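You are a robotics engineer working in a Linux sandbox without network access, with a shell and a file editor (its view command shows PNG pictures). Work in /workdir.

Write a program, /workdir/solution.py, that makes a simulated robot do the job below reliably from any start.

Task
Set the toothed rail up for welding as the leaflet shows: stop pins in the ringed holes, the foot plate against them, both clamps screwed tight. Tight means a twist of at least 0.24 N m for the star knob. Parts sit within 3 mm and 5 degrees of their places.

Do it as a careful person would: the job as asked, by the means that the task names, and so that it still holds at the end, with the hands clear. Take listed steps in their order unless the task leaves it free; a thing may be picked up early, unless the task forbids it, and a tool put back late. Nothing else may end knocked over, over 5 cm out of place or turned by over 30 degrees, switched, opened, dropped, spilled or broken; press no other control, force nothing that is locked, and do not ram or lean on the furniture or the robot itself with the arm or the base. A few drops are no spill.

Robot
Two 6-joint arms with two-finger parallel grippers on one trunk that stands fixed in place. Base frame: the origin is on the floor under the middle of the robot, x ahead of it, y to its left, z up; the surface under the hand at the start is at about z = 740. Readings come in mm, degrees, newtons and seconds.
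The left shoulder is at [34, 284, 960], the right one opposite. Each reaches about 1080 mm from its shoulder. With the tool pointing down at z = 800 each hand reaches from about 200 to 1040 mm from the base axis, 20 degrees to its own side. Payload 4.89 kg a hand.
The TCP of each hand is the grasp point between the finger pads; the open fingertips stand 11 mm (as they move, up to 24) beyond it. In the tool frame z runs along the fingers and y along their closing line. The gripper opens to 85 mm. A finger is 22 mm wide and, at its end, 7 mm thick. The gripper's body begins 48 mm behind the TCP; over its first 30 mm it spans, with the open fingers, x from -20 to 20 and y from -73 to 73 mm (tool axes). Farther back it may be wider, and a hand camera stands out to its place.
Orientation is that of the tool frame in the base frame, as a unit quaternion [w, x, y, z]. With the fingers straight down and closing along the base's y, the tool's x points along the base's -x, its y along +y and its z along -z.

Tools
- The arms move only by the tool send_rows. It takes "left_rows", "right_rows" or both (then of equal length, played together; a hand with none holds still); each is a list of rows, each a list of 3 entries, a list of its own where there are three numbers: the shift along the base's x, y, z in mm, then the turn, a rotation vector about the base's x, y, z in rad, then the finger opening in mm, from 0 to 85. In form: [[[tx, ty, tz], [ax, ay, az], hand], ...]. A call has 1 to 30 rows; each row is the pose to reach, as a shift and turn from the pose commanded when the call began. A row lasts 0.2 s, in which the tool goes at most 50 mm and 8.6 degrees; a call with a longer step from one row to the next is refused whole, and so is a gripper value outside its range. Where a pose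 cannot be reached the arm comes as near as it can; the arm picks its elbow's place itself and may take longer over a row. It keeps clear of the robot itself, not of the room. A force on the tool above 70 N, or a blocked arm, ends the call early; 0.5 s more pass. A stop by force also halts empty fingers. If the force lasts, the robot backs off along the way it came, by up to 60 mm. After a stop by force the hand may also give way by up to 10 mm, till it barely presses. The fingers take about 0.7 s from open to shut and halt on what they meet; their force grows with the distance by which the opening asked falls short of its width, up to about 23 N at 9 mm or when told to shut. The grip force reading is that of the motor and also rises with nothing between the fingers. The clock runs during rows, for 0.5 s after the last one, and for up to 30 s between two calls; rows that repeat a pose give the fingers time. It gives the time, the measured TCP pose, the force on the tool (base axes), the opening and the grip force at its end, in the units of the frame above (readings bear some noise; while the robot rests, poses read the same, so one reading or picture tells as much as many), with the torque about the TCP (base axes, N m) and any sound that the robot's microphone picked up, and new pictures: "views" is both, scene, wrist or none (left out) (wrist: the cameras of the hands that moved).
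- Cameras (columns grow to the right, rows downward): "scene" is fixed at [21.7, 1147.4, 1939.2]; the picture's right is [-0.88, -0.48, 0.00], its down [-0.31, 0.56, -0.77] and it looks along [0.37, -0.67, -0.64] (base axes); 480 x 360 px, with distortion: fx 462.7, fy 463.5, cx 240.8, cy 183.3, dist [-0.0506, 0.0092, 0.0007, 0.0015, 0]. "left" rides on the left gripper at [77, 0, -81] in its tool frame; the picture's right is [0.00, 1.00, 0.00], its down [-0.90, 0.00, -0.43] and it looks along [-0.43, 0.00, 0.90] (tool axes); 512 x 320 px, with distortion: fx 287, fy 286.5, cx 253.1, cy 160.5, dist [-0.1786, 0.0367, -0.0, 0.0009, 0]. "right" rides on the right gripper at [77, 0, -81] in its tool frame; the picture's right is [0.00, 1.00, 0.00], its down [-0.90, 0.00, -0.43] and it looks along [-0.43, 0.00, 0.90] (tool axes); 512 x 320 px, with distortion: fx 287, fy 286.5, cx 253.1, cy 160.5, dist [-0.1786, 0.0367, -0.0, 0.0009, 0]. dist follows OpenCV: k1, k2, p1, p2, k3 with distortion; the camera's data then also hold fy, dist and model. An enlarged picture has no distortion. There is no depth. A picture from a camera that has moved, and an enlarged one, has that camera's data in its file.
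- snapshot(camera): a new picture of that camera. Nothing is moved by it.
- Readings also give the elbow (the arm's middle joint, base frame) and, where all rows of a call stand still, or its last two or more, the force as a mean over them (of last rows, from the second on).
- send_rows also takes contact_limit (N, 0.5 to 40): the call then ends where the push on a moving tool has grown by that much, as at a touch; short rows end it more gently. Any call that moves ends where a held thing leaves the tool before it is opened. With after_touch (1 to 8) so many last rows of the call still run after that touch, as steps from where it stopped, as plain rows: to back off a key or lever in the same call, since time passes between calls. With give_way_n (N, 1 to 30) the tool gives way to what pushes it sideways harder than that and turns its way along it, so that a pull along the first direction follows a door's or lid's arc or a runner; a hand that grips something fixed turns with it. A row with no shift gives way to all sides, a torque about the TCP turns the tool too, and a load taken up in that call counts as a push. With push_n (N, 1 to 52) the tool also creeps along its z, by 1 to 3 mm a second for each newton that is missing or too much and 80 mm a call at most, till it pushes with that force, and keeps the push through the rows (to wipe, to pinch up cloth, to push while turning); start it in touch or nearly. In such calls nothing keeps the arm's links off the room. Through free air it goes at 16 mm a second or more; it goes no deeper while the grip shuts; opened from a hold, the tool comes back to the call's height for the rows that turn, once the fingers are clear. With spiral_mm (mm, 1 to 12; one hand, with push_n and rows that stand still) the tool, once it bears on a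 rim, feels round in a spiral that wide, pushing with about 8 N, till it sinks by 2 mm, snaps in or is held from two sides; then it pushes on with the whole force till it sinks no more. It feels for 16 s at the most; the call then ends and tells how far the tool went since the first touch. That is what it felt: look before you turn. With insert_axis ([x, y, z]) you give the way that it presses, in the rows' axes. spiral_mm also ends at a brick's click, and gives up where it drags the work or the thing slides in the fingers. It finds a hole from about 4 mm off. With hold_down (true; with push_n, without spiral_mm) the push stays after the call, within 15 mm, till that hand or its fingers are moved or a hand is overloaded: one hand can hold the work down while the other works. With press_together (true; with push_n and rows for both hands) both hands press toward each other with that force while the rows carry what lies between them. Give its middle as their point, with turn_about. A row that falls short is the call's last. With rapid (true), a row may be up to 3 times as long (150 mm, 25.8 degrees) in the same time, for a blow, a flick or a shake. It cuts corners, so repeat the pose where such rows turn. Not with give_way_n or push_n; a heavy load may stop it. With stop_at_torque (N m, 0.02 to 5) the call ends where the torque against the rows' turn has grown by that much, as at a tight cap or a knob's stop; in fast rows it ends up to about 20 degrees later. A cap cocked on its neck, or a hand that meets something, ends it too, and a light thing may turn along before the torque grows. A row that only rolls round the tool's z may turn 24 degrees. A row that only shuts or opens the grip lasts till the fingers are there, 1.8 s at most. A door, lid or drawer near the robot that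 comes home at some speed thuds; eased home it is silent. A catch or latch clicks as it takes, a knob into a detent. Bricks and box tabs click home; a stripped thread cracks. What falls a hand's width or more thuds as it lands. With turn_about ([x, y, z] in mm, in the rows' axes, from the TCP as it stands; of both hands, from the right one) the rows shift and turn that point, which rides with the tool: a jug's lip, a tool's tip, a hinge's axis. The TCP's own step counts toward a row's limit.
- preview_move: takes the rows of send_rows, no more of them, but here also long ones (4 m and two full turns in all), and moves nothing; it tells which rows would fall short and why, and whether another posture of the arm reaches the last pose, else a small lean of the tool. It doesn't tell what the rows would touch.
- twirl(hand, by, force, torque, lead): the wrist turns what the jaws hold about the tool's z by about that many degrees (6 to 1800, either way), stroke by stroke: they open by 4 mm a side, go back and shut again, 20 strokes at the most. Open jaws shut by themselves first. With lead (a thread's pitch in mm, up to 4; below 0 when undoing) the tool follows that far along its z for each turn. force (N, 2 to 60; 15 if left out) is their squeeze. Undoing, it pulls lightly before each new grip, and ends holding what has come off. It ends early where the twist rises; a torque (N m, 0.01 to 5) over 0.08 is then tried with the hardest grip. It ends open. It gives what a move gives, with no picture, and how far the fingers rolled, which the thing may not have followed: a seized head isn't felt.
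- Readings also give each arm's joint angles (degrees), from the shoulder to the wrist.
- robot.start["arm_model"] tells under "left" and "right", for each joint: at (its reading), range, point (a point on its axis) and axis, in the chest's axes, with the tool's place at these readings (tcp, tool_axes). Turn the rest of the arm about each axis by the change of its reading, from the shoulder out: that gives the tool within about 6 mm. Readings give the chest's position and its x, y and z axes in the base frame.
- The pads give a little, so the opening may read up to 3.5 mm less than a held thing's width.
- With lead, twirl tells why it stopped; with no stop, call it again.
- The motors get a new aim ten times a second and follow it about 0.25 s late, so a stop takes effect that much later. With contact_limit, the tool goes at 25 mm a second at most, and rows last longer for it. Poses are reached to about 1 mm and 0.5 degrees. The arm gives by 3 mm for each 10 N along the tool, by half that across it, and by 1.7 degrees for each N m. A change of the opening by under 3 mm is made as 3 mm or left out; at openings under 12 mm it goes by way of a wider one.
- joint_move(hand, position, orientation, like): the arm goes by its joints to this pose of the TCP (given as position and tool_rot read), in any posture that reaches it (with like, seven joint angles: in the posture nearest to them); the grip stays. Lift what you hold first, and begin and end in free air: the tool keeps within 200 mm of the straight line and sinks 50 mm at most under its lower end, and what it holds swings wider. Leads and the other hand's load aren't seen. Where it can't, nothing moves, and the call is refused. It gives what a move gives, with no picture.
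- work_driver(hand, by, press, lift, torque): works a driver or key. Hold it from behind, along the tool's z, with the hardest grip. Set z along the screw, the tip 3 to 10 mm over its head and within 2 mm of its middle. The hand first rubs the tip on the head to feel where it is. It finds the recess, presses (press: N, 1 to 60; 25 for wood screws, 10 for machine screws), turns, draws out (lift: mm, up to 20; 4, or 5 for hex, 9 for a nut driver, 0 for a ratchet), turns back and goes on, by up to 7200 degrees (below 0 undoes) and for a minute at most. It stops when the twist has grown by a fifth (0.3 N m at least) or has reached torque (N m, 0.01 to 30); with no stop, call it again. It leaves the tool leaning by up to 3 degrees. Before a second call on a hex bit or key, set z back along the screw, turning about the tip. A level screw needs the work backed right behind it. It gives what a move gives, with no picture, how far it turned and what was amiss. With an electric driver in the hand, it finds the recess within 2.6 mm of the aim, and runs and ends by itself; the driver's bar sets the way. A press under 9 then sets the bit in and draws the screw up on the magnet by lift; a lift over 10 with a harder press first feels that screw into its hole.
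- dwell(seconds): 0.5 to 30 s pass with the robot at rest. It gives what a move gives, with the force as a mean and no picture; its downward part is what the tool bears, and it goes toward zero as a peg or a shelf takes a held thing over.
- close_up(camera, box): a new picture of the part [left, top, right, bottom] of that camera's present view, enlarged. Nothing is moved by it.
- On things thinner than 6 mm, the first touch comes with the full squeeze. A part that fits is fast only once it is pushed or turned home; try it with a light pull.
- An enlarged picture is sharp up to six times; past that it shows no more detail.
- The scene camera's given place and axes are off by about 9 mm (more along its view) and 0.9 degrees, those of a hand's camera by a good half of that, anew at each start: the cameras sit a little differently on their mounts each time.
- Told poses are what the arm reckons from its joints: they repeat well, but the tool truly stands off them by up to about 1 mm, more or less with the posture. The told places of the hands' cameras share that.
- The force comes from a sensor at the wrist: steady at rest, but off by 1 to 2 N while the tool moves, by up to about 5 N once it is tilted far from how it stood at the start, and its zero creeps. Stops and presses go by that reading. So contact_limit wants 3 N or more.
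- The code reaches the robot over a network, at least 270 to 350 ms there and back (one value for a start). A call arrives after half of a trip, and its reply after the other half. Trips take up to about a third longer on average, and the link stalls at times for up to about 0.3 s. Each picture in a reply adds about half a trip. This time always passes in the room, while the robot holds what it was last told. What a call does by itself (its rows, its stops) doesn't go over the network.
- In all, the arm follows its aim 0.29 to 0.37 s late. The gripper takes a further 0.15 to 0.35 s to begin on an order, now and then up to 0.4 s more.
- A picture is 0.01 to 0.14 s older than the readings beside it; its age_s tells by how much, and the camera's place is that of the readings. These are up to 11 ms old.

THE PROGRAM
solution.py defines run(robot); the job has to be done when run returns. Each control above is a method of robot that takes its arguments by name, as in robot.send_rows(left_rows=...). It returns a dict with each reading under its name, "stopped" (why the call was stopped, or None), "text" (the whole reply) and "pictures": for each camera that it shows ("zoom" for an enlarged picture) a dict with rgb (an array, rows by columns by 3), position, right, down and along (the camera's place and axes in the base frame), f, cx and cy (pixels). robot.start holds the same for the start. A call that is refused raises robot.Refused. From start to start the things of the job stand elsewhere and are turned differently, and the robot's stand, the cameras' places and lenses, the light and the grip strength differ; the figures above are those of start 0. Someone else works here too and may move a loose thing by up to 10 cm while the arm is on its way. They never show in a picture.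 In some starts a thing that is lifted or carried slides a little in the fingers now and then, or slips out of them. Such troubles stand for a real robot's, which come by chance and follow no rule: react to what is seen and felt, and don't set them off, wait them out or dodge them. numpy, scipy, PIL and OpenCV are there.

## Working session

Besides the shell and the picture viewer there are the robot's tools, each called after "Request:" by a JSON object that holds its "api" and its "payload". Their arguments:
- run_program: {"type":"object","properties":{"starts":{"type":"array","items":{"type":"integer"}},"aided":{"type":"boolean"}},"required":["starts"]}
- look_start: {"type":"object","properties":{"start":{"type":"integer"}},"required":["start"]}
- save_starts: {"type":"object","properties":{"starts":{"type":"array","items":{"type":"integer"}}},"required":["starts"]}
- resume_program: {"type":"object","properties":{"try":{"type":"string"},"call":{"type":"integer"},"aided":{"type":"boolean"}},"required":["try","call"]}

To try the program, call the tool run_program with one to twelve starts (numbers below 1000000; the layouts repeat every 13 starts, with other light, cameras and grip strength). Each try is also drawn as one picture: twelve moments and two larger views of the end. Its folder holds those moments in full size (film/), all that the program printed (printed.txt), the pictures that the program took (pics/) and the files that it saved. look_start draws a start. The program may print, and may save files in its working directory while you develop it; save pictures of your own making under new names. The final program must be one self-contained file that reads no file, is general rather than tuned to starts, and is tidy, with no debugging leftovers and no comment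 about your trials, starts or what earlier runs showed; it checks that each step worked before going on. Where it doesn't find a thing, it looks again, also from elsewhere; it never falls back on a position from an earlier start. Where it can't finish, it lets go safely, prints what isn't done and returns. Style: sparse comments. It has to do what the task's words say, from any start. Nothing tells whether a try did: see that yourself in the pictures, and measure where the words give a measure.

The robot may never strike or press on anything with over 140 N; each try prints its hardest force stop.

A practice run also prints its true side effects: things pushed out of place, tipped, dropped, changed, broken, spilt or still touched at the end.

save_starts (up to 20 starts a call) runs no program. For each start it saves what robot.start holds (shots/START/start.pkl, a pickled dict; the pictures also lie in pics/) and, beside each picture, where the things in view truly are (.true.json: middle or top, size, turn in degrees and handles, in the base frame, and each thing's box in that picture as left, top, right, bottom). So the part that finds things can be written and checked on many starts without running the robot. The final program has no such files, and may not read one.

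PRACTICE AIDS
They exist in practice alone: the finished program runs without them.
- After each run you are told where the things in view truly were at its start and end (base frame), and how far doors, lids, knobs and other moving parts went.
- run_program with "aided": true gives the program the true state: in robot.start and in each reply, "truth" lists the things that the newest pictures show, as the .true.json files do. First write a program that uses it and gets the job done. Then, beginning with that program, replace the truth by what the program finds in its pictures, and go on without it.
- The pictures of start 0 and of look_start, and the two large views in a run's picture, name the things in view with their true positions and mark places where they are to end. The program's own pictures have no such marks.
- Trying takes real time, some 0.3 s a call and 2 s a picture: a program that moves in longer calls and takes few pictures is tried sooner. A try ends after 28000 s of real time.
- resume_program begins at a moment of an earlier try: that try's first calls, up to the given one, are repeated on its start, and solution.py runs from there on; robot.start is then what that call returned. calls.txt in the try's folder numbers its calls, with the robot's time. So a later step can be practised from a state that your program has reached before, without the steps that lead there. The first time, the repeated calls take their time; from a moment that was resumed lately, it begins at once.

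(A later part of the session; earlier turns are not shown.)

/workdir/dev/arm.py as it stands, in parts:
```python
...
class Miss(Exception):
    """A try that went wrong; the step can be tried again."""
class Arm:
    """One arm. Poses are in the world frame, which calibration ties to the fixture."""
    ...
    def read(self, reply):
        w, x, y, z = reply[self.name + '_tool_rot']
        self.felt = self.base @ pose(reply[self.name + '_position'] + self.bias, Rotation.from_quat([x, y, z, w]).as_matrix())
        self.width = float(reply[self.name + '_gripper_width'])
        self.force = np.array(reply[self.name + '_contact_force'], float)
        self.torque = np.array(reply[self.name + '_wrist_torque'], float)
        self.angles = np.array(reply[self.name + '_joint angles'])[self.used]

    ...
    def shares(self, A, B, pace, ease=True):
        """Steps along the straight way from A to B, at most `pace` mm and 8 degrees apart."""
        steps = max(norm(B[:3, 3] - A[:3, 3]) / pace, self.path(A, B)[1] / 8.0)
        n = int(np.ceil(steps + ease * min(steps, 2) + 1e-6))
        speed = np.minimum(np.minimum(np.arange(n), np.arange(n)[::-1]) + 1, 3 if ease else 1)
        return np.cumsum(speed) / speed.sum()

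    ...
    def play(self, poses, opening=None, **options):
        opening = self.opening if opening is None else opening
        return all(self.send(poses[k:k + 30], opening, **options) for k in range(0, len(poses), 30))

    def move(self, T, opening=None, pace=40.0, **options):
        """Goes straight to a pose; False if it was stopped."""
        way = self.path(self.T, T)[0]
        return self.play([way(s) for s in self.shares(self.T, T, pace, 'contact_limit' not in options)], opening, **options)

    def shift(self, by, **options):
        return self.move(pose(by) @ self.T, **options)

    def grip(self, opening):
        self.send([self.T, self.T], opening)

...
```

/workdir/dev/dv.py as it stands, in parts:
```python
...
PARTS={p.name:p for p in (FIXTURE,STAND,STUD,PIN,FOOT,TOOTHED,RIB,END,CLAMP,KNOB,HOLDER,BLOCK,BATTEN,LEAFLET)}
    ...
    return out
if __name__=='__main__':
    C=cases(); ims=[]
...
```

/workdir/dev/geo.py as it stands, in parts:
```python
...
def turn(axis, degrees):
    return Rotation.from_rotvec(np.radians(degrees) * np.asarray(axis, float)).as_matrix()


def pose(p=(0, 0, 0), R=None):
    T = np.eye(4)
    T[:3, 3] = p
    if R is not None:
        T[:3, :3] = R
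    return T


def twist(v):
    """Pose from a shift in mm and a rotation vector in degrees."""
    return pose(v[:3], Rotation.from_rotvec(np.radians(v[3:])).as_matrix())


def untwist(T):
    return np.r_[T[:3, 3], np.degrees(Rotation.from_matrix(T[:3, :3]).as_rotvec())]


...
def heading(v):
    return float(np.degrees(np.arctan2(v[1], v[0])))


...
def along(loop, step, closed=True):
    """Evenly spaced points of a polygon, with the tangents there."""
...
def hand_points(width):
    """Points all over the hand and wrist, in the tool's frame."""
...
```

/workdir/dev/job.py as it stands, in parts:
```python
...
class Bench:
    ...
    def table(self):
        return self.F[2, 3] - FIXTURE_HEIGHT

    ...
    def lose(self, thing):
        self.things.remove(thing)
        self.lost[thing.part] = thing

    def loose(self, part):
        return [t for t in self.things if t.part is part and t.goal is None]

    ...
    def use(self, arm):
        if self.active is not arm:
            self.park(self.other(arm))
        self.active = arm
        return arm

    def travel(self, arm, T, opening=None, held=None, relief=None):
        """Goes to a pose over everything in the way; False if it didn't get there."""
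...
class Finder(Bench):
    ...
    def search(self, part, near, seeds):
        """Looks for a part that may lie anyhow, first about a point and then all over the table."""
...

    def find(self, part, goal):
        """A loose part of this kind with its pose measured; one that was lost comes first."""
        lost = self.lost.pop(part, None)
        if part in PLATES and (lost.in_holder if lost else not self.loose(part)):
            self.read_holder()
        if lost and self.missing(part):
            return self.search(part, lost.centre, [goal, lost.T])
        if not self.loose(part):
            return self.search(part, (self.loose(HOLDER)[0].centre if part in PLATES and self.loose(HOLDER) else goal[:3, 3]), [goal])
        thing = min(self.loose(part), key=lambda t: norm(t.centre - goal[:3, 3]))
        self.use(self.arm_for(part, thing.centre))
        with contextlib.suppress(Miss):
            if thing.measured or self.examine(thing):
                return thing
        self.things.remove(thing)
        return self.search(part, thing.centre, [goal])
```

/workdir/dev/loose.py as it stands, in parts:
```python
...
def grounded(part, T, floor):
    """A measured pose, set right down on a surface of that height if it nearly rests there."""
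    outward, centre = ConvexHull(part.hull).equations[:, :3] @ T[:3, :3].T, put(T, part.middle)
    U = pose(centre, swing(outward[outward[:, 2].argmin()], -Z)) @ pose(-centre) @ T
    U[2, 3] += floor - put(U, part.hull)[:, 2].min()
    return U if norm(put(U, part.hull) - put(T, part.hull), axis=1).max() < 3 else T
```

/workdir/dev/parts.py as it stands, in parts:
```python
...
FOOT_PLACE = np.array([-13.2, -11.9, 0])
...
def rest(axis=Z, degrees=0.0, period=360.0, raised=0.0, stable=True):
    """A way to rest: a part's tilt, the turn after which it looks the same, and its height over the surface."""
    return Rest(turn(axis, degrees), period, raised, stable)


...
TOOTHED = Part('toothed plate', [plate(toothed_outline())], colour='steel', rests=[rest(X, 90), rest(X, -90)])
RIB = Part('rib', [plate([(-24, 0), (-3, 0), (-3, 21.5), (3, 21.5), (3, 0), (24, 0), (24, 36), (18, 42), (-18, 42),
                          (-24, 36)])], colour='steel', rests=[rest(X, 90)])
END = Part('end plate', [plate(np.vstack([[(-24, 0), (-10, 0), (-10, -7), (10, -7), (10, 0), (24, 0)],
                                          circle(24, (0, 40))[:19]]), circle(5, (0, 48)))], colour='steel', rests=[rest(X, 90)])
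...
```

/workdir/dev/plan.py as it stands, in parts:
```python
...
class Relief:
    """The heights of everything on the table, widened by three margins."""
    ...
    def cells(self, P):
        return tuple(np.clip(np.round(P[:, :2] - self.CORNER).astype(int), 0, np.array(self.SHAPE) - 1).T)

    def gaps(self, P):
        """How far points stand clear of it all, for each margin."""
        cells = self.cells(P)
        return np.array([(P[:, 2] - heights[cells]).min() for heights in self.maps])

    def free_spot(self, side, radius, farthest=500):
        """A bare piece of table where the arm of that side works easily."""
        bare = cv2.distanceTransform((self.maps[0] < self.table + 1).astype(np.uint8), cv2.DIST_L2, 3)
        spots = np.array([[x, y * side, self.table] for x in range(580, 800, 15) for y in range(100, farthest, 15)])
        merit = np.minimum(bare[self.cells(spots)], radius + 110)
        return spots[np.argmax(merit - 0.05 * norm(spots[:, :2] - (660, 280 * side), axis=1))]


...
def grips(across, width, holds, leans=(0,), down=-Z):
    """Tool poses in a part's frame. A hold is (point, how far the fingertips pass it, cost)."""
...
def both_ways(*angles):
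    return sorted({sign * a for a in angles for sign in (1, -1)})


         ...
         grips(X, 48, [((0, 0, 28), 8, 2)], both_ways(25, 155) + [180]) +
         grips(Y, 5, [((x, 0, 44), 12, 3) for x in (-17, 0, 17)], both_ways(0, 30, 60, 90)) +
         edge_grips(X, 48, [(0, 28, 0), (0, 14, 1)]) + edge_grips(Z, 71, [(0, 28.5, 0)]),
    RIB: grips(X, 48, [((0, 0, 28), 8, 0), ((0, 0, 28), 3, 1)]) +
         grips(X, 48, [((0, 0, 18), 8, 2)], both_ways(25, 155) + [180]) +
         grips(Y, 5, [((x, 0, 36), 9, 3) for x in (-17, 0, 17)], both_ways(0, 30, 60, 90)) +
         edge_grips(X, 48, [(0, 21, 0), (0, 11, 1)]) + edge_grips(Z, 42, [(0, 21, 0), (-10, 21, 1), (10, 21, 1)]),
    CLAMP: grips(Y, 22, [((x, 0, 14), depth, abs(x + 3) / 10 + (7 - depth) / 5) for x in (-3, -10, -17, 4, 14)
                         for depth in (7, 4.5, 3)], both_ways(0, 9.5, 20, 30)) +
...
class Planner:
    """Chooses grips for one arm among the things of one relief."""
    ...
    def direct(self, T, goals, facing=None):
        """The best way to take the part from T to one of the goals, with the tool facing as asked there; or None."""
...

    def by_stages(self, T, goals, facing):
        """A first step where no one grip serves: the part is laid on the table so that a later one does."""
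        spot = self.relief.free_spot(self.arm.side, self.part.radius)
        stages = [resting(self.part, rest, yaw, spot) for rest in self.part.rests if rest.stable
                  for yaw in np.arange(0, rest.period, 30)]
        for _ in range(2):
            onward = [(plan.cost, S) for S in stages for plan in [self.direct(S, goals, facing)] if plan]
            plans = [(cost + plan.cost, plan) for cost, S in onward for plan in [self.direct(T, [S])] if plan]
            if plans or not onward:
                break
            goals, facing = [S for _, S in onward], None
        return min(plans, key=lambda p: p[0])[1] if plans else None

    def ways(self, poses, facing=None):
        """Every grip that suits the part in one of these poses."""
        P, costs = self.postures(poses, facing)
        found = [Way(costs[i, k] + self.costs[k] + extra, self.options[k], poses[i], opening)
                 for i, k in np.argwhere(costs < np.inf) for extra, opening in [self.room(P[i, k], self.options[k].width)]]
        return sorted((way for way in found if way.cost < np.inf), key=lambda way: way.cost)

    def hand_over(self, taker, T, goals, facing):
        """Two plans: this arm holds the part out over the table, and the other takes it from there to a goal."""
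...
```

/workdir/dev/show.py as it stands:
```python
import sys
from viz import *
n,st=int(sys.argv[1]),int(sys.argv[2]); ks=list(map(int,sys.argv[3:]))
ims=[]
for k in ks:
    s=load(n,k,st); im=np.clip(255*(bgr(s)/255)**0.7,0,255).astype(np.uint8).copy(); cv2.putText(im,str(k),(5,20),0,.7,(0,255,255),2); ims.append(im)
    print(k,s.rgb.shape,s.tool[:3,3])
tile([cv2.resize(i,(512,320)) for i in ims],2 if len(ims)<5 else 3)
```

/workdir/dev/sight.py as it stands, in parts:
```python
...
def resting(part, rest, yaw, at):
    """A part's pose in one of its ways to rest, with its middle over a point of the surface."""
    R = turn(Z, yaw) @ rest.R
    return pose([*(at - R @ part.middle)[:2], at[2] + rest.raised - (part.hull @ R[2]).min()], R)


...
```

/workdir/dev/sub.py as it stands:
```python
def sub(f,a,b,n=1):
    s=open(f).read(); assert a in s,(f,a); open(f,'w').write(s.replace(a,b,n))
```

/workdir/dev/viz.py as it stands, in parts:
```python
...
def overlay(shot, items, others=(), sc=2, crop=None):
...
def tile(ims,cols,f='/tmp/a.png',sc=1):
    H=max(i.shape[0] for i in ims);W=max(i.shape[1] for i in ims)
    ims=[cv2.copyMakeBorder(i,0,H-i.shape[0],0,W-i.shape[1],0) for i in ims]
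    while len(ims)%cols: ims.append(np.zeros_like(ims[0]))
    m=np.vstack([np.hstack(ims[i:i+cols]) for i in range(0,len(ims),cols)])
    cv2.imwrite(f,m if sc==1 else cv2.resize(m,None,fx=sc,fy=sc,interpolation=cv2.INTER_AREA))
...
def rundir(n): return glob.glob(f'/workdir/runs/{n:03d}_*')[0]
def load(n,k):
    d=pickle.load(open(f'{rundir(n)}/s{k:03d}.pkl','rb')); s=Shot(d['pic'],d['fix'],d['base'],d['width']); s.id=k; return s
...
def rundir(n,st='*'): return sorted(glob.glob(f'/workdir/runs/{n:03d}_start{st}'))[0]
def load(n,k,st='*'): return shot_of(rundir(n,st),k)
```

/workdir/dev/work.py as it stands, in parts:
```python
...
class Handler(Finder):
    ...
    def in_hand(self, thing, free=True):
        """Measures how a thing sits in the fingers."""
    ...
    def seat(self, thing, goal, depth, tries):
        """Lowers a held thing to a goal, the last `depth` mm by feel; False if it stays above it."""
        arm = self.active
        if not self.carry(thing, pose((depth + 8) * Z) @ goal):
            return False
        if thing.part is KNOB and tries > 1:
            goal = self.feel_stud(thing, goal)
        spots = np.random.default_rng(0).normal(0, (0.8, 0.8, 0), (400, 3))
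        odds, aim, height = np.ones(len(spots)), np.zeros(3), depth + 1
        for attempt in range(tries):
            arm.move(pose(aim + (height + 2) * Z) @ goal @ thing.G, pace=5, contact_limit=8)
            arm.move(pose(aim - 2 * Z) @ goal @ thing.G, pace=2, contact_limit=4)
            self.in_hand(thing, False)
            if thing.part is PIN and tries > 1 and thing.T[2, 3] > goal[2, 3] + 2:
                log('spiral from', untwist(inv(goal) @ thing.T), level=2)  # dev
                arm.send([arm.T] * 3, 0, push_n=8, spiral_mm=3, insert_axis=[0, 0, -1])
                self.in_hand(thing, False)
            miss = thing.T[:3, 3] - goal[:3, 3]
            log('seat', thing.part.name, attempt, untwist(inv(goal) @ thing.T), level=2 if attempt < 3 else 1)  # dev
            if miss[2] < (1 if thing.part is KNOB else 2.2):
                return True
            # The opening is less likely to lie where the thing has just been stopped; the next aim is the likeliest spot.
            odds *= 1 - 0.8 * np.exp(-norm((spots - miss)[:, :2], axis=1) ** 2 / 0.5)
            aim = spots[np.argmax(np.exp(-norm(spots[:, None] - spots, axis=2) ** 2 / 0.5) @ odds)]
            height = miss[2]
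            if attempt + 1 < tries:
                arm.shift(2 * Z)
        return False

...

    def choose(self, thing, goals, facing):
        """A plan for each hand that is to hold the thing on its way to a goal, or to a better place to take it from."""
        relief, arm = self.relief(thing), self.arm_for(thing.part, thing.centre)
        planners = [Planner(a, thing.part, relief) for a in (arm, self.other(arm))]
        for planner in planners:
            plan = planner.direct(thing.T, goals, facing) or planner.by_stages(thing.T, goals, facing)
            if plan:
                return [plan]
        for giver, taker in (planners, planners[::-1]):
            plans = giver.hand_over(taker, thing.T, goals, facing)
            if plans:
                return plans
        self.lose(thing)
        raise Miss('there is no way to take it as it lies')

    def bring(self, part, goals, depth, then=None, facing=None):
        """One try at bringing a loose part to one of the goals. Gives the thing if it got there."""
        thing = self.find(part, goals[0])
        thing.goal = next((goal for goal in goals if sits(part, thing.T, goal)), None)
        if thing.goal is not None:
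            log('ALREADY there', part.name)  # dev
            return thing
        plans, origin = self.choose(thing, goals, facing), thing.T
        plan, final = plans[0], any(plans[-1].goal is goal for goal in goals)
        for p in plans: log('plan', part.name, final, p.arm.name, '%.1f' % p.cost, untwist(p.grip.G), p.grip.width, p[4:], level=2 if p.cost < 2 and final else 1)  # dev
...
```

Request:
{"api": "resume_program", "payload": {"try": "020_start57", "call": 345, "aided": true}}

```text
start 57: the program ran to its end; ended at 613 s after 2 calls; force stops 0; side effects: fu lug is still touched; picture: runs/024_start57/film.png
truly, at the start (base frame, mm): stop pin middle [890.0, -62.0, 759.0], turned 108.0 degrees; stop pin middle [996.0, -117.0, 759.0], turned -94.0 degrees; stop pin middle [682.0, -307.0, 759.0], turned 62.0 degrees; slotted foot plate middle [617.0, 324.0, 756.0], turned -98.0 degrees; toothed plate middle [840.0, 350.0, 776.0], turned -62.0 degrees; notched rib middle [747.0, 392.0, 767.0], turned -62.0 degrees; notched rib middle [784.0, 319.0, 767.0], turned -62.0 degrees; round-topped end plate middle [822.0, 246.0, 781.0], turned -62.0 degrees; strap clamp middle [734.0, -112.0, 750.0], turned -103.0 degrees; strap clamp middle [721.0, -170.0, 750.0], turned -103.0 degrees; star knob middle [870.0, -363.0, 752.0], turned 49.0 degrees; star knob middle [671.0, -221.0, 752.0], turned 93.0 degrees; plate rest middle [617.0, 326.0, 746.0], turned -98.0 degrees; plate holder middle [813.0, 334.0, 751.0], turned -62.0 degrees; batten middle [748.0, -146.0, 744.0], turned -103.0 degrees
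truly, at the end (base frame, mm): stop pin middle [718.0, 195.0, 782.0], turned 114.0 degrees; stop pin middle [768.0, 145.0, 782.0], turned -137.0 degrees; stop pin middle [768.0, 45.0, 782.0], turned 63.0 degrees; slotted foot plate middle [731.0, 83.0, 781.0], turned -90.0 degrees; toothed plate middle [731.0, 90.0, 808.0], turned -90.0 degrees; notched rib middle [746.0, 392.0, 767.0], turned -62.0 degrees; round-topped end plate middle [732.0, -6.0, 814.0], turned -180.0 degrees; strap clamp middle [734.0, -112.0, 750.0], turned -103.0 degrees; strap clamp middle [721.0, -170.0, 750.0], turned -103.0 degrees; star knob middle [870.0, -363.0, 752.0], turned 49.0 degrees; star knob middle [671.0, -221.0, 752.0], turned 93.0 degrees; batten middle [748.0, -146.0, 744.0], turned -103.0 degrees; pin block middle [838.0, -220.0, 751.0], turned -90.0 degrees; leaflet middle [1032.0, 142.0, 873.0], turned -89.0 degrees; plate holder middle [813.0, 334.0, 751.0], turned -62.0 degrees; plate rest middle [617.0, 326.0, 746.0], turned -98.0 degrees
start 609.6 [732.1, -7.2, 837.4] [-1.2, -0.7, -0.7] 48.1 stopped in row 24 (left hand): the force on the tool changed by as much as was asked; the commanded pose now lies on the row's line, as far along as the tool got
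down 611.6 [732.0, -7.0, 832.3] [-2.8, -1.8, 3.3] 48.1 None
push 613.2 [731.8, -7.1, 832.1] [-5.0, -0.9, 9.7] 48.1 None
```

Request:
{"api": "resume_program", "payload": {"try": "020_start53", "call": 333, "aided": true}}

```text
start 53: the program ran to its end; ended at 566 s after 2 calls; force stops 0; side effects: fu lug is still touched; picture: runs/025_start53/film.png
truly, at the start (base frame, mm): stop pin middle [760.0, -160.0, 759.0], turned 12.0 degrees; stop pin middle [795.0, -245.0, 759.0], turned 11.0 degrees; stop pin middle [505.0, -311.0, 759.0], turned -101.0 degrees; slotted foot plate middle [483.0, 370.0, 756.0], turned -101.0 degrees; toothed plate middle [680.0, 350.0, 776.0], turned -68.0 degrees; notched rib middle [591.0, 400.0, 767.0], turned -68.0 degrees; notched rib middle [621.0, 324.0, 767.0], turned -68.0 degrees; round-topped end plate middle [652.0, 248.0, 781.0], turned -68.0 degrees; strap clamp middle [615.0, -188.0, 750.0], turned -96.0 degrees; strap clamp middle [509.0, -192.0, 747.0], turned -179.0 degrees; star knob middle [420.0, -233.0, 752.0], turned 131.0 degrees; star knob middle [600.0, -343.0, 752.0], turned 130.0 degrees; batten middle [632.0, -220.0, 744.0], turned -96.0 degrees; pin block middle [688.0, -270.0, 751.0], turned -90.0 degrees; plate holder middle [651.0, 336.0, 751.0], turned -68.0 degrees; plate rest middle [483.0, 372.0, 746.0], turned -101.0 degrees
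truly, at the end (base frame, mm): stop pin middle [618.0, -5.0, 782.0], turned -52.0 degrees; slotted foot plate middle [581.0, 33.0, 781.0], turned -90.0 degrees; toothed plate middle [581.0, 39.0, 808.0], turned -90.0 degrees; round-topped end plate middle [582.0, -57.0, 813.0], turned 180.0 degrees; strap clamp middle [615.0, -188.0, 750.0], turned -96.0 degrees; strap clamp middle [509.0, -192.0, 747.0], turned -179.0 degrees; star knob middle [420.0, -233.0, 752.0], turned 131.0 degrees; star knob middle [600.0, -343.0, 752.0], turned 130.0 degrees; batten middle [632.0, -220.0, 744.0], turned -96.0 degrees; pin block middle [688.0, -270.0, 751.0], turned -90.0 degrees; leaflet middle [912.0, 15.0, 873.0], turned -89.0 degrees; plate holder middle [651.0, 336.0, 751.0], turned -68.0 degrees; plate rest middle [483.0, 372.0, 746.0], turned -101.0 degrees
start 562.6 [581.5, -56.9, 831.4] [1.1, -0.2, -1.3] 48.0 stopped in row 24 (left hand): the force on the tool changed by as much as was asked; the commanded pose now lies on the row's line, as far along as the tool got
down 564.6 [581.7, -56.9, 826.3] [0.6, 0.7, 4.7] 48.0 None
push 566.2 [581.7, -57.0, 826.3] [-0.9, 1.0, 8.7] 48.0 None
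```

```bash
cd /workdir/dev; cat t13.py viz.py; grep -n "def hand_points" -A28 sight.py calib.py geo.py | cut -d- -f3- | head -60; for s in 53 56 57 59; do grep -m1 -B7 "no way" /workdir/runs/020_start$s/printed.txt | cut -c1-170; echo; done
```

```text
from dv import *
from plan import *
from arm import Arm
class R: pass
r=R(); r.start=pickle.load(open('/workdir/shots/0/start.pkl','rb'))
L,Rr=Arm(r,'left'),Arm(r,'right')
d=pickle.load(open('/workdir/runs/019_start53/s087.pkl','rb'))
things=[(PARTS[k[0]],k[1]) for k in d['things']]
print([(p.name,put(T,p.middle).round()) for p,T in things])
F=things[0][1]; foot=[T for p,T in things if p is FOOT][0]
from loose import *
shots=[load(19,k,53) for k in range(81,87)]
sc,T=settle(END,shots[2:],things,F,np.array([610.3,-110,779.]))
T=grounded(END,T,F[2,3])
print(sc,untwist(T))
goals=[foot@pose((89.5,0,8),turn(Z,a)) for a in (90,-90)]
rel=Relief(things,F[2,3]-36.6)
a,b=Planner(Rr,END,rel),Planner(L,END,rel)
print([(round(w.cost,1),untwist(w.grip.G).round(),w.grip.width) for w in a.ways([T])])
print([(round(w.cost,1),untwist(w.grip.G).round(),w.grip.width) for w in b.ways(goals)][:8])
print(a.hand_over(b,T,goals,None))
print([(round(w.cost,1),untwist(w.grip.G).round().tolist(),w.grip.width) for w in b.ways(goals) if w.grip.width==5][:18])
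for wa in a.ways([T])[::2]:
  for wb in [w for w in b.ways(goals[:1]) if w.grip.width==5]:
    giving = cKDTree(put(wa.grip.G, hand_points(wa.grip.width + 8)))
    print(untwist(wa.grip.G)[:3].round(),untwist(wb.grip.G).round(),[giving.query(put(wb.grip.G @ pose(-back * Z), hand_points(wb.grip.width + 12)))[0].min().round(1) for back in (0,12,24,40)])
print('---')
wa=a.ways([T])[2]; wb=[w for w in b.ways(goals[:1]) if w.grip.width==5][0]
print(angle(wa.grip.G[:3,2],wb.grip.G[:3,2]), len(b.ways(goals)))
for H in a.meetings(wa.grip.G,wb.grip.G):
    print((H@wa.grip.G)[:3,3],(H@wa.grip.G)[:3,2],(H@wb.grip.G)[:3,2],a.room(H@wa.grip.G,48),b.room(H@wb.grip.G,5),Rr.joints(H@wa.grip.G,-50),L.joints(H@wb.grip.G,-50))
print(L.range)
from geo import *
import pickle
np.set_printoptions(precision=2,suppress=True,linewidth=200)
def overlay(shot, items, others=(), sc=2, crop=None):
    im=cv2.resize(np.clip(255*(shot.rgb[:,:,::-1]/255)**0.75,0,255).astype(np.uint8),None,fx=sc,fy=sc,interpolation=cv2.INTER_CUBIC)
    allu=[]
    for k,(part,T) in enumerate(items):
        P,t=part.visible(T,shot,list(others)+[it for j,it in enumerate(items) if j!=k])
        U=(shot.project(put(T,P))+.5)*sc-.5; allu.append(U)
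        for u in U: cv2.circle(im,tuple(np.round(u*16).astype(int)),12,[(0,255,0),(255,255,0),(255,0,255),(0,128,255)][k%4],-1,cv2.LINE_AA,4)
    if crop and len(allu[0]):
        c=(allu[0].min(0)+allu[0].max(0))/2
        im=cv2.getRectSubPix(im,crop,tuple(map(float,np.round(c))))
    return im
def tile(ims,cols,f='/tmp/a.png',sc=1):
    H=max(i.shape[0] for i in ims);W=max(i.shape[1] for i in ims)
    ims=[cv2.copyMakeBorder(i,0,H-i.shape[0],0,W-i.shape[1],0) for i in ims]
    while len(ims)%cols: ims.append(np.zeros_like(ims[0]))
    m=np.vstack([np.hstack(ims[i:i+cols]) for i in range(0,len(ims),cols)])
    cv2.imwrite(f,m if sc==1 else cv2.resize(m,None,fx=sc,fy=sc,interpolation=cv2.INTER_AREA))
def rectify(shot,T,x0,x1,y0,y1,ppm,grid=10):
    xs=np.arange(x0,x1,1/ppm); ys=np.arange(y1,y0,-1/ppm)
    G=np.stack(np.meshgrid(xs,ys),-1); P=np.concatenate([G,np.zeros(G.shape[:2]+(1,))],-1)
    im=np.clip(255*(np.clip(shot.sample(shot.project(put(T,P)))[:,:,::-1],0,255)/255)**.7,0,255).astype(np.uint8).copy()
    if grid:
        for x in np.arange(np.ceil(x0/grid)*grid,x1,grid):
            cv2.putText(im,'%d'%x,(int((x-x0)*ppm)-8,10),0,.35,(255,255,255))
            for y in np.arange(np.ceil(y0/grid)*grid,y1,grid):
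                cv2.drawMarker(im,(int(round((x-x0)*ppm)),int(round((y1-y)*ppm))),(255,255,0),0,5)
        for y in np.arange(np.ceil(y0/grid)*grid,y1,grid): cv2.putText(im,'%d'%y,(0,int((y1-y)*ppm)+4),0,.35,(255,255,255))
    return im
import glob,builtins
builtins.log=lambda *a,level=1: print(*a) if level==1 else None
def rundir(n): return glob.glob(f'/workdir/runs/{n:03d}_*')[0]
def load(n,k):
    d=pickle.load(open(f'{rundir(n)}/s{k:03d}.pkl','rb')); s=Shot(d['pic'],d['fix'],d['base'],d['width']); s.id=k; return s
def dataset(st):
    d=glob.glob(f'/workdir/runs/*_start{st}')[0] if isinstance(st,int) else st
    return d,pickle.load(open(d+'/info.pkl','rb'))
def shot_of(d,k):
    p=pickle.load(open(f'{d}/s{k:03d}.pkl','rb')); s=Shot(p['pic'],p['fix'],p['base'],p['width'],p.get('table')); s.id=k; return s
def bgr(s): return np.clip(s.rgb[:,:,::-1],0,255).astype(np.uint8).copy()
def rundir(n,st='*'): return sorted(glob.glob(f'/workdir/runs/{n:03d}_start{st}'))[0]
def load(n,k,st='*'): return shot_of(rundir(n,st),k)
geo.py:322:def hand_points(width):
    """Points all over the hand and wrist, in the tool's frame."""
    rest = [(-20, 20, -45, 45, -100, -48), (-38, 38, -38, 38, -200, -98), (62, 100, -22, 22, -120, -80),
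            (-57, -32, -20, 20, -124, -84), (-60, 60, -60, 60, -300, -190)]
    points = []
    for k, b in enumerate(finger_boxes(width) + rest):
        step = 2.5 if k < 4 else 6 if k < 14 else 20
        b = np.array(b) + (k >= 4) * np.tile([-2, 2], 3)
        G = np.stack(np.meshgrid(*[np.linspace(b[i], b[i + 1], int((b[i + 1] - b[i]) / step) + 2)
                                   for i in (0, 2, 4)]), -1).reshape(-1, 3)
        points.append(G[((G == b[::2]) | (G == b[1::2])).any(1)])
    return np.vstack(points)
seat end plate 7 [-0.2   0.35  5.16  0.12 -0.01 -0.22]
seat end plate 8 [-0.27  0.28 -0.34 -0.1   0.05 -0.16]
DROP rib
  LOST it slipped out of the fingers [607. 243. 821.] from [621. 324. 767.] 126
rib 1: it slipped out of the fingers; trying again.
  search rib [607. 243. 821.] [130, 131, 132, 133] [[624.0, 197.0, 758.0], [415.0, 225.0, 810.0]]
  found 0.92 [623.1 200.9 761.1] tilt 180
rib 1: there is no way to take it as it lies; trying again.

DROP toothed plate
  LOST it slipped out of the fingers [617.  57. 869.] from [663. 204. 776.] 70
toothed plate: it slipped out of the fingers; trying again.
  search toothed plate [617.  57. 869.] [74, 75, 76, 77] [[417.0, 53.0, 826.0], [612.0, 141.0, 770.0]]
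  found 0.09 [339.7  13.7 808.3] tilt 95
  found 0.78 [617.4 143.6 773.3] tilt 92
toothed plate: there is no way to take it as it lies; trying again.

  search end plate [821. 248. 781.] [128, 129, 130, 131] [[822.0, 245.0, 778.0], [985.0, 355.0, 822.0]]
  found 0.95 [821.  247.4 780.8] tilt 1
DROP end plate
  LOST it slipped out of the fingers [731.  -7. 894.] from [821. 247. 781.] 139
end plate: it slipped out of the fingers; trying again.
  search end plate [731.  -7. 894.] [143, 144, 145, 146] [[730.0, -7.0, 813.0], [526.0, 142.0, 770.0], [793.0, -177.0, 754.0], [704.0, -181.0, 750.0]]
  found 0.86 [ 796.2 -180.3  754.9] tilt 112
end plate: there is no way to take it as it lies; trying again.

plan end plate True left 2.1 [  0.     0.    47.61 127.28 127.28   0.  ] 48 (60, 60)
DROP end plate
  LOST it slipped out of the fingers [592. -71. 894.] from [611.  98. 781.] 97
end plate: it slipped out of the fingers; trying again.
  search end plate [592. -71. 894.] [101, 102, 103, 104] [[378.0, -174.0, 766.0], [648.0, -43.0, 782.0]]
  found 0.08 [ 340.4 -190.1  742.3] tilt 90
  found 1.04 [649.5 -40.9 778.9] tilt 90
end plate: there is no way to take it as it lies; trying again.
```

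```bash
cd /workdir/dev; cat dv.py; cat > cases.py <<'EOF'
from dv import *
from plan import *
from arm import Arm
import re
class R: pass
r=R(); r.start=pickle.load(open('/workdir/shots/0/start.pkl','rb'))
L,Rr=Arm(r,'left'),Arm(r,'right')
def case(run,st,part,occ=0):
    lines=open(f'{rundir(run,st)}/trace.txt').read().split('\n')
    idx=[i for i,l in enumerate(lines) if l.startswith('  found') and float(l.split()[1])>0.6]
    i=idx[occ]; l=lines[i-1]
    tw=np.array(re.search(r'\[([^\]]*)\]',l).group(1).split(),float); ids=eval(l[l.rindex('['):])
    d=pickle.load(open(f'{rundir(run,st)}/s{ids[-1]:03d}.pkl','rb'))
    things=[(PARTS[k[0]],k[1]) for k in d['things']]
    F=things[0][1]; T=twist(tw)
    c=put(T,part.middle); on=np.all(np.abs(put(inv(F),c)[:2])<(150,100))
    T=grounded(part,T,F[2,3]-(0 if on else 36.6))
    foot=F@pose(FOOT_PLACE+(0,0,8))
    goals={END:[foot@pose((89.5,0,0),turn(Z,a)) for a in (90,-90)],RIB:[foot@pose((-47,0,0),turn(Z,a)) for a in (90,-90)],TOOTHED:[foot]}[part]
    return part,T,things,F,goals,[load(run,k,st) for k in ids]
CASES=[(20,53,RIB,-1),(20,56,TOOTHED,-1),(20,57,END,-1),(20,59,END,-1)]
if __name__=='__main__':
    ims=[]
    for c in CASES:
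        part,T,things,F,goals,shots=case(*c)
        rel=Relief(things,F[2,3]-36.6)
        print(c[1],part.name,put(T,part.middle),[(a.name,[(round(w.cost,1),untwist(w.grip.G).round().tolist(),w.grip.width) for w in Planner(a,part,rel).ways([T])][:3]) for a in (L,Rr)])
        ims+=[cv2.resize(overlay(s,[(part,T)],sc=1),(400,250)) for s in shots[:3]]
    tile(ims,3)
EOF
python3 cases.py
```

```text
from viz import *
from parts import *
import sys
PARTS={p.name:p for p in (FIXTURE,STAND,STUD,PIN,FOOT,TOOTHED,RIB,END,CLAMP,KNOB,HOLDER,BLOCK,BATTEN,LEAFLET)}
NAMES={'stop pin':'stop pin','foot plate':'slotted foot plate','toothed plate':'toothed plate','rib':'notched rib','end plate':'round-topped end plate','clamp':'strap clamp','star knob':'star knob'}
def cases(run=18):
    out=[]
    for d in sorted(glob.glob(f'/workdir/runs/{run:03d}_*')):
        try: L=pickle.load(open(d+'/drops.pkl','rb'))
        except Exception: continue
        for c in L:
            c['dir']=d; c['st']=int(d.split('start')[1])
            tr=c['truth']; tr=tr['things'] if isinstance(tr,dict) else tr
            known=pickle.load(open(f"{d}/s{c['ids'][0]:03d}.pkl",'rb'))['things']
            c['known']=[(PARTS[k[0]],k[1]) for k in known]
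            kk=[put(T,p.middle) for p,T in c['known'] if p.name==c['part']]
            cand=[t for t in tr if t['name']==NAMES[c['part']] and all(norm(np.array(t['centre'])-k)>12 for k in kk)]
            prev=[o['true']['centre'] for o in out if o['dir']==d and o['part']==c['part'] and o['true']]
            cand=[t for t in cand if all(norm(np.array(t['centre'])-k)>3 for k in prev)] or cand
            c['true']=min(cand,key=lambda t:norm(np.array(t['centre'])[:2]-c['at'][:2])) if cand else None
            out.append(c)
    return out
if __name__=='__main__':
    C=cases(); ims=[]
    for i,c in enumerate(C):
        t=c['true']
        print(i,c['st'],c['part'],'h',round(c['height']-c['at'][2]),'away',None if t is None else round(norm(np.array(t['centre'])[:2]-c['at'][:2])),t and (t['centre'][2],t['tilt']))
        if t and c['part'] in sys.argv[1].split(','):
            s=shot_of(c['dir'],c['ids'][1]); uv=s.project(np.array(t['centre']))
            im=np.clip(255*(bgr(s)/255)**0.7,0,255).astype(np.uint8)
            im=cv2.getRectSubPix(im,(250,200),tuple(map(float,np.clip(uv,(125,100),(387,220))))); cv2.putText(im,str(i),(5,20),0,.7,(0,255,255),2); ims.append(im)
    tile(ims,6)
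53 rib [623.25 200.91 761.08] [('left', []), ('right', [])]
56 toothed plate [617.43 143.53 773.41] [('left', []), ('right', [])]
57 end plate [ 796.15 -180.43  755.34] [('left', [(np.float64(4.4), [0.0, 18.0, 28.0, 69.0, -69.0, 69.0], 48), (np.float64(4.7), [0.0, 20.0, 28.0, 69.0, -69.0, 69.0], 48), (np.float64(4.7), [0.0, 18.0, 28.0, 69.0, 69.0, -69.0], 48)]), ('right', [(np.float64(4.2), [0.0, 18.0, 20.0, 51.0, -51.0, 79.0], 48), (np.float64(4.4), [0.0, 18.0, 28.0, 69.0, -69.0, 69.0], 48), (np.float64(4.7), [0.0, 20.0, 28.0, 69.0, -69.0, 69.0], 48)])]
59 end plate [649.69 -40.98 778.92] [('left', []), ('right', [])]
```

View /tmp/a.png

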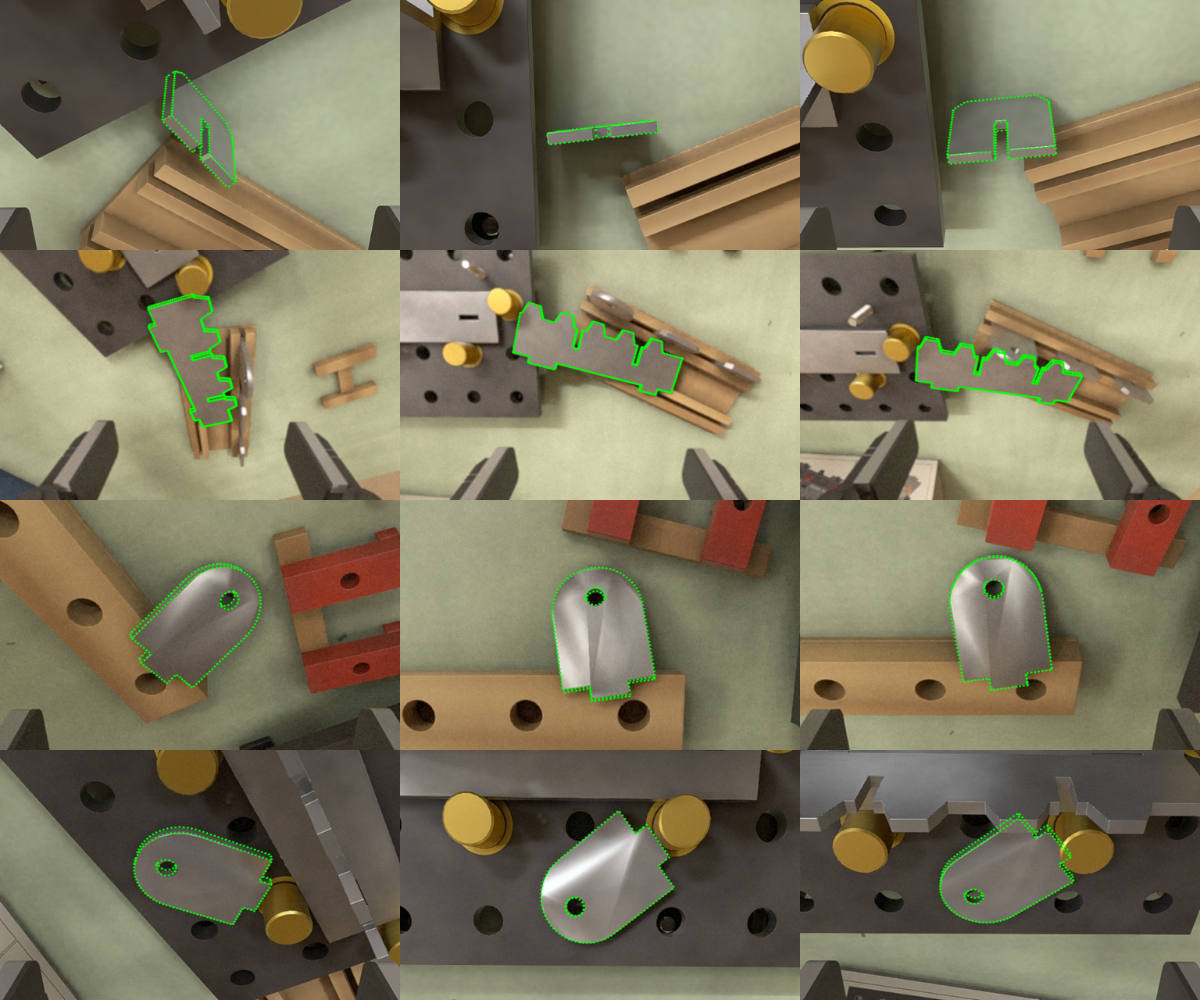

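```bash
cd /workdir/dev; grep -A8 "DROP rib" /workdir/runs/020_start54/printed.txt | cut -c1-220; grep "^settled rib" /workdir/runs/020_start54/trace.txt | head -3 | cut -c1-250; ids=$(grep -m1 "search rib" /workdir/runs/020_start54/printed.txt | sed 's/.*\] \[\([0-9, ]*\)\] \[.*/\1/; s/,//g'); python3 show.py 20 54 $ids
```

```text
DROP rib
  LOST it slipped out of the fingers [683.  11. 880.] from [668. 450. 768.] 137
rib 2: it slipped out of the fingers; trying again.
  search rib [683.  11. 880.] [141, 142, 143, 144] [[683.0, 11.0, 806.0], [694.0, 38.0, 838.0], [596.0, -182.0, 766.0]]
  search rib [ 594. -110.  777.] [145, 146, 147, 148] [[700.0, 45.0, 830.0], [450.0, -238.0, 758.0], [438.0, -260.0, 786.0]]
  found 0.17 [ 436.4 -238.8  742.6] tilt 90
  found 0.33 [ 425.2 -276.6  764.1] tilt 90
  search rib [594. 150. 777.] [157, 158, 159, 160] [[459.0, 353.0, 750.0], [691.0, 40.0, 846.0]]
  search rib [ 814. -110.  777.] [161, 162, 163, 164] [[884.0, -170.0, 806.0], [606.0, -154.0, 778.0]]
settled rib [681.11  10.75 784.03   0.17 -14.65  -0.62] 0.32 0.35 [0.19 0.18 0.15 0.13 0.12 0.09 0.19 0.19 0.25 0.14 0.15 0.2  0.33] [141, 142, 143, 144]
settled rib [701.6   27.75 827.99 -30.98 -86.09  18.12] 0.37 0.35 [0.35 0.33 0.31 0.3  0.3  0.29 0.33 0.33 0.36 0.37 0.37 0.35] [141, 142, 143, 144]
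settled rib [ 588.09 -151.15  773.1   112.24  -75.39   23.55] 0.39 0.46 [0.39 0.32 0.31 0.31 0.3  0.25 0.32 0.32 0.33 0.3  0.3  0.32] [141, 142, 143, 144]
141 (320, 512, 3) [643.58 -56.76 945.15]
142 (320, 512, 3) [733.8   10.5  970.69]
143 (320, 512, 3) [604.45  10.46 945.84]
144 (320, 512, 3) [642.97  78.53 945.48]
```

View /tmp/a.png

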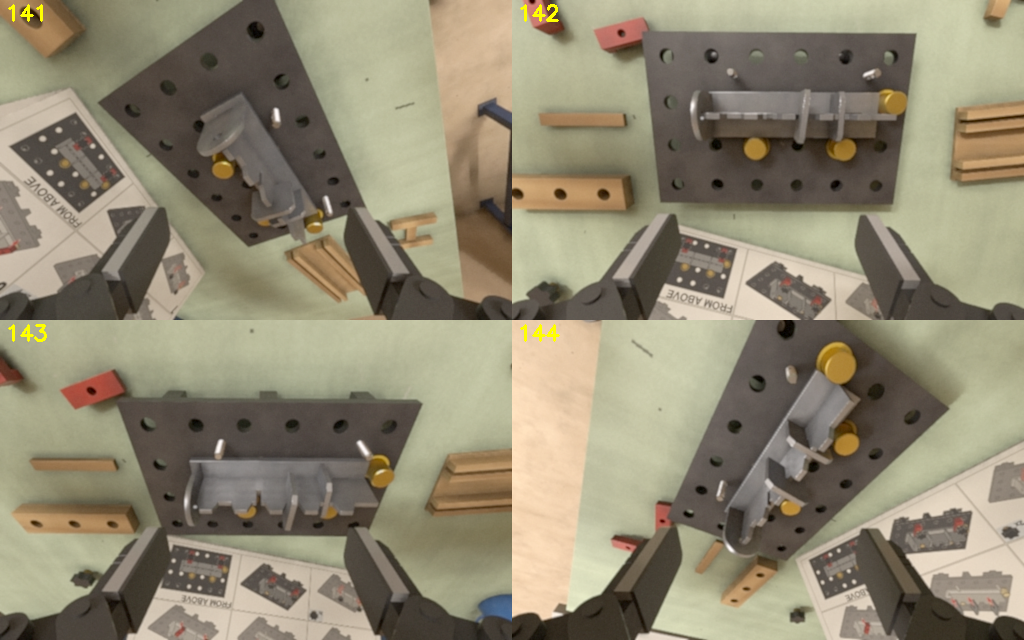

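```bash
cd /workdir/dev; cat sub.py; python3 - <<'EOF'
from sub import sub
sub('plan.py','''    def free_spot(self, side, radius, farthest=500):
        """A bare piece of table where the arm of that side works easily."""
        bare = cv2.distanceTransform((self.maps[0] < self.table + 1).astype(np.uint8), cv2.DIST_L2, 3)
        spots = np.array([[x, y * side, self.table] for x in range(580, 800, 15) for y in range(100, farthest, 15)])
        merit = np.minimum(bare[self.cells(spots)], radius + 110)
''','''    def distances(self, height):
        """How far each cell is from anything higher than that."""
        return cv2.distanceTransform((self.maps[0] < height).astype(np.uint8), cv2.DIST_L2, 3)

    def free_spot(self, side, radius, farthest=500):
        """A bare piece of table where the arm of that side works easily."""
        spots = np.array([[x, y * side, self.table] for x in range(580, 800, 15) for y in range(100, farthest, 15)])
        merit = np.minimum(self.distances(self.table + 1)[self.cells(spots)], radius + 110)
''')
sub('plan.py','''         grips(Y, 5, [((x, 0, 44), 12, 3) for x in (-17, 0, 17)], both_ways(0, 30, 60, 90)) +
''','''         grips(Y, 5, [((x, 0, 44), 12, 3) for x in (-17, 0, 17)], both_ways(0, 30, 60, 90)) +
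         grips(Y, 5, [((0, 0, 16), 3, 4)], both_ways(60, 90, 120, 150) + [180]) +
''')
sub('plan.py','''         grips(Y, 5, [((x, 0, 36), 9, 3) for x in (-17, 0, 17)], both_ways(0, 30, 60, 90)) +
''','''         grips(Y, 5, [((x, 0, 36), 9, 3) for x in (-17, 0, 17)], both_ways(0, 30, 60, 90)) +
         grips(Y, 5, [((x, 0, 10), 4, 4) for x in (-13, 13)], both_ways(90, 120, 150) + [180]) +
''')
sub('plan.py','''    def by_stages(self, T, goals, facing):
        """A first step where no one grip serves: the part is laid on the table so that a later one does."""
        spot = self.relief.free_spot(self.arm.side, self.part.radius)
        stages = [resting(self.part, rest, yaw, spot) for rest in self.part.rests if rest.stable
                  for yaw in np.arange(0, rest.period, 30)]
''','''    def stages(self):
        """The poses in which the part can be left on a bare piece of table."""
        spot = self.relief.free_spot(self.arm.side, self.part.radius)
        return [resting(self.part, rest, yaw, spot) for rest in self.part.rests if rest.stable
                for yaw in np.arange(0, rest.period, 30)]

    def by_stages(self, T, goals, facing):
        """A first step where no one grip serves: the part is laid on the table so that a later one does."""
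        stages = self.stages()
''')
open('plan.py','a').write('''
    def drag(self, T):
        """Where the shut fingertips can press on the part, and a shift that draws it into the open; or None."""
        relief, own = self.relief, Relief([(self.part, T)], self.relief.table)
        skin, middle = put(T, self.part.skin), put(T, self.part.middle)
        distances, shifts = relief.distances(skin[:, 2].min() + 3), []

        def buried(by):
            return np.sum(relief.maps[0][relief.cells(skin + by)] > skin[:, 2] + 3)

        for a in range(0, 360, 15):
            for by in np.arange(10, 160, 10)[:, None] * turn(Z, a)[:, 0]:
                x, y, _ = middle + by
                if buried(by) > buried(0) or x < min(middle[0], 580) or abs(y) > max(abs(middle[1]), 450):
                    break
                room = np.minimum(distances[relief.cells(skin + by)], 45)
                shifts.append((0.12 * norm(by) - room.min() - room.mean(), by))
        spots = [middle + share * self.part.radius * turn(Z, a)[:, 0] for share, a in
                 [(0, 0), *itertools.product((0.2, 0.45), range(0, 360, 45))]]
        touches = [pose(-own.gaps(put(P, hand_points(0)))[0] * Z) @ P for at in spots if own.gaps(at[None])[0] < at[2] - own.table
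                   for yaw in (0, 30, -30, 60, -60, 90) for P in [pose(at, turn(Z, yaw) @ DOWN)]]
        touches = [P for P in touches if self.room(P, 0)[0] < np.inf][:12]
        for (_, by), P in itertools.product(sorted(shifts, key=lambda s: s[0])[:60], touches):
            if all(self.room(pose(share * by) @ P, 0)[0] < np.inf for share in np.linspace(1, 0, int(norm(by) / 8) + 2)):
                return P, by
        return None
''')
sub('work.py','''            if plans:
                return plans
        self.lose(thing)
        raise Miss('there is no way to take it as it lies')
''','''            if plans:
                return plans
        for planner in planners:
            plan = planner.direct(thing.T, planner.stages())
            if plan:
                return [plan]
        self.lose(thing)
        for planner in planners:
            way = planner.drag(thing.T)
            if way:
                self.drag(self.use(planner.arm), thing, *way)
                raise Miss('it had to be drawn into the open first')
        raise Miss('there is no way to take it as it lies')
''')
sub('work.py','''    def choose(self''','''    def drag(self, arm, thing, touch, by):
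        """Presses the shut fingertips on a thing and draws it along."""
        log('DRAG', thing.part.name, touch[:3, 3], by)  # dev
        if self.travel(arm, pose(25 * Z) @ touch, 0):
            arm.move(pose(-8 * Z) @ touch, pace=2, contact_limit=4)
            arm.play([pose(share * by) @ arm.T for share in arm.shares(arm.T, pose(by) @ arm.T, 6)], push_n=7)
            thing.T = pose(by) @ thing.T
        arm.shift(60 * Z, pace=12)

    def choose(self''')
sub('work.py','''            arm.move(pose(aim - 2 * Z) @ goal @ thing.G, pace=2, contact_limit=4)
            self.in_hand(thing, False)
''','''            bottom = pose(aim - 2 * Z) @ goal @ thing.G
            arm.move(bottom, pace=2, contact_limit=4)
            if tries > 1 and thing.part is not KNOB and arm.T[2, 3] > bottom[2, 3] + 4.5:
                arm.move(bottom, pace=1.5, contact_limit=9)
            self.in_hand(thing, False)
''')
sub('work.py','''            odds *= 1 - 0.8 * np.exp(-norm((spots - miss)[:, :2], axis=1) ** 2 / 0.5)
''','''            for tried in (aim, miss):
                odds *= 1 - 0.55 * np.exp(-norm((spots - tried)[:, :2], axis=1) ** 2 / 0.5)
''')
sub('job.py','''    def find(self, part, goal):
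        """A loose part of this kind with its pose measured; one that was lost comes first."""
        lost = self.lost.pop(part, None)
''','''    def find(self, part, goal):
        """A loose part of this kind with its pose measured; one that was lost comes first."""
        lost, seeds = self.lost.pop(part, None), [goal]
        if part is RIB:
            seeds += [t.T @ pose((x, 0, 20.5), turn(Z, 90)) for t in self.things if t.part is TOOTHED for x in range(-96, 86, 4)]
''')
sub('job.py','''lost.centre, [goal, lost.T])''','''lost.centre, [*seeds, lost.T])''')
sub('job.py','''            return self.search(part, (self.loose(HOLDER)[0].centre if part in PLATES and self.loose(HOLDER) else goal[:3, 3]), [goal])''',
'''            holders = self.loose(HOLDER) if part in PLATES else []
            return self.search(part, holders[0].centre if holders else goal[:3, 3], seeds)''')
sub('job.py','''thing.centre, [goal])''','''thing.centre, seeds)''')
EOF
cat > t16.py <<'EOF'
from cases import *
import time
for c in CASES:
    part,T,things,F,goals,shots=case(*c)
    rel=Relief(things,F[2,3]-36.6); pl=[Planner(a,part,rel) for a in (L,Rr)]
    t=time.time()
    print(c[1],part.name,put(T,part.middle),'ways',[len(p.ways([T])) for p in pl],'goal ways',[len(p.ways(goals)) for p in pl])
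    print(' ho',[h and [(p.arm.name,untwist(p.grip.G).round()) for p in h] for h in [pl[0].hand_over(pl[1],T,goals,None),pl[1].hand_over(pl[0],T,goals,None)]],time.time()-t)
    print(' aside',[h and (h.cost,untwist(h.grip.G).round()) for p in pl for h in [p.direct(T,p.stages())]],time.time()-t)
    print(' drag',[h and (h[0][:3,3],heading(h[0][:,0]),h[1]) for p in pl for h in [p.drag(T)]],time.time()-t)
EOF
python3 t16.py
```

```text
def sub(f,a,b,n=1):
    s=open(f).read(); assert a in s,(f,a); open(f,'w').write(s.replace(a,b,n))
53 rib [623.25 200.91 761.08] ways [12, 6] goal ways [16, 16]
 ho [[('left', array([  31.,    0.,   -0.,   90.,   -0., -156.])), ('right', array([   0.,    0.,   42.,  127., -127.,    0.]))], None] 0.3672065734863281
 aside [None, None] 0.4013683795928955
 drag [(array([623.25, 200.91, 806.52]), 180.0, array([-42.43,  42.43,   0.  ])), (array([623.25, 200.91, 806.52]), 180.0, array([-42.43,  42.43,   0.  ]))] 1.3970623016357422
56 toothed plate [617.43 143.53 773.41] ways [0, 0] goal ways [42, 42]
 ho [None, None] 0.3055133819580078
 aside [None, None] 0.34188008308410645
 drag [(array([617.43, 143.53, 801.38]), 180.0, array([84.85, 84.85,  0.  ])), (array([617.43, 143.53, 801.38]), 180.0, array([77.78, 77.78,  0.  ]))] 1.6645088195800781
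57 end plate [ 796.15 -180.43  755.34] ways [6, 5] goal ways [28, 62]
 ho [None, None] 1.3641986846923828
 aside [(np.float64(4.730611929442112), array([  0.,  20.,  28.,  69., -69.,  69.])), (np.float64(4.730611929442112), array([  0.,  20.,  28.,  69., -69.,  69.]))] 1.4180192947387695
 drag [None, (array([ 796.15, -180.43,  787.72]), 180.0, array([ -70.  , -121.24,    0.  ]))] 2.655604124069214
59 end plate [649.69 -40.98 778.92] ways [0, 0] goal ways [34, 74]
 ho [None, None] 0.4079020023345947
 aside [None, None] 0.44691944122314453
 drag [(array([649.69, -40.98, 805.86]), 180.0, array([60.,  0.,  0.])), (array([649.69, -40.98, 805.86]), 180.0, array([60.,  0.,  0.]))] 1.4252996444702148
```

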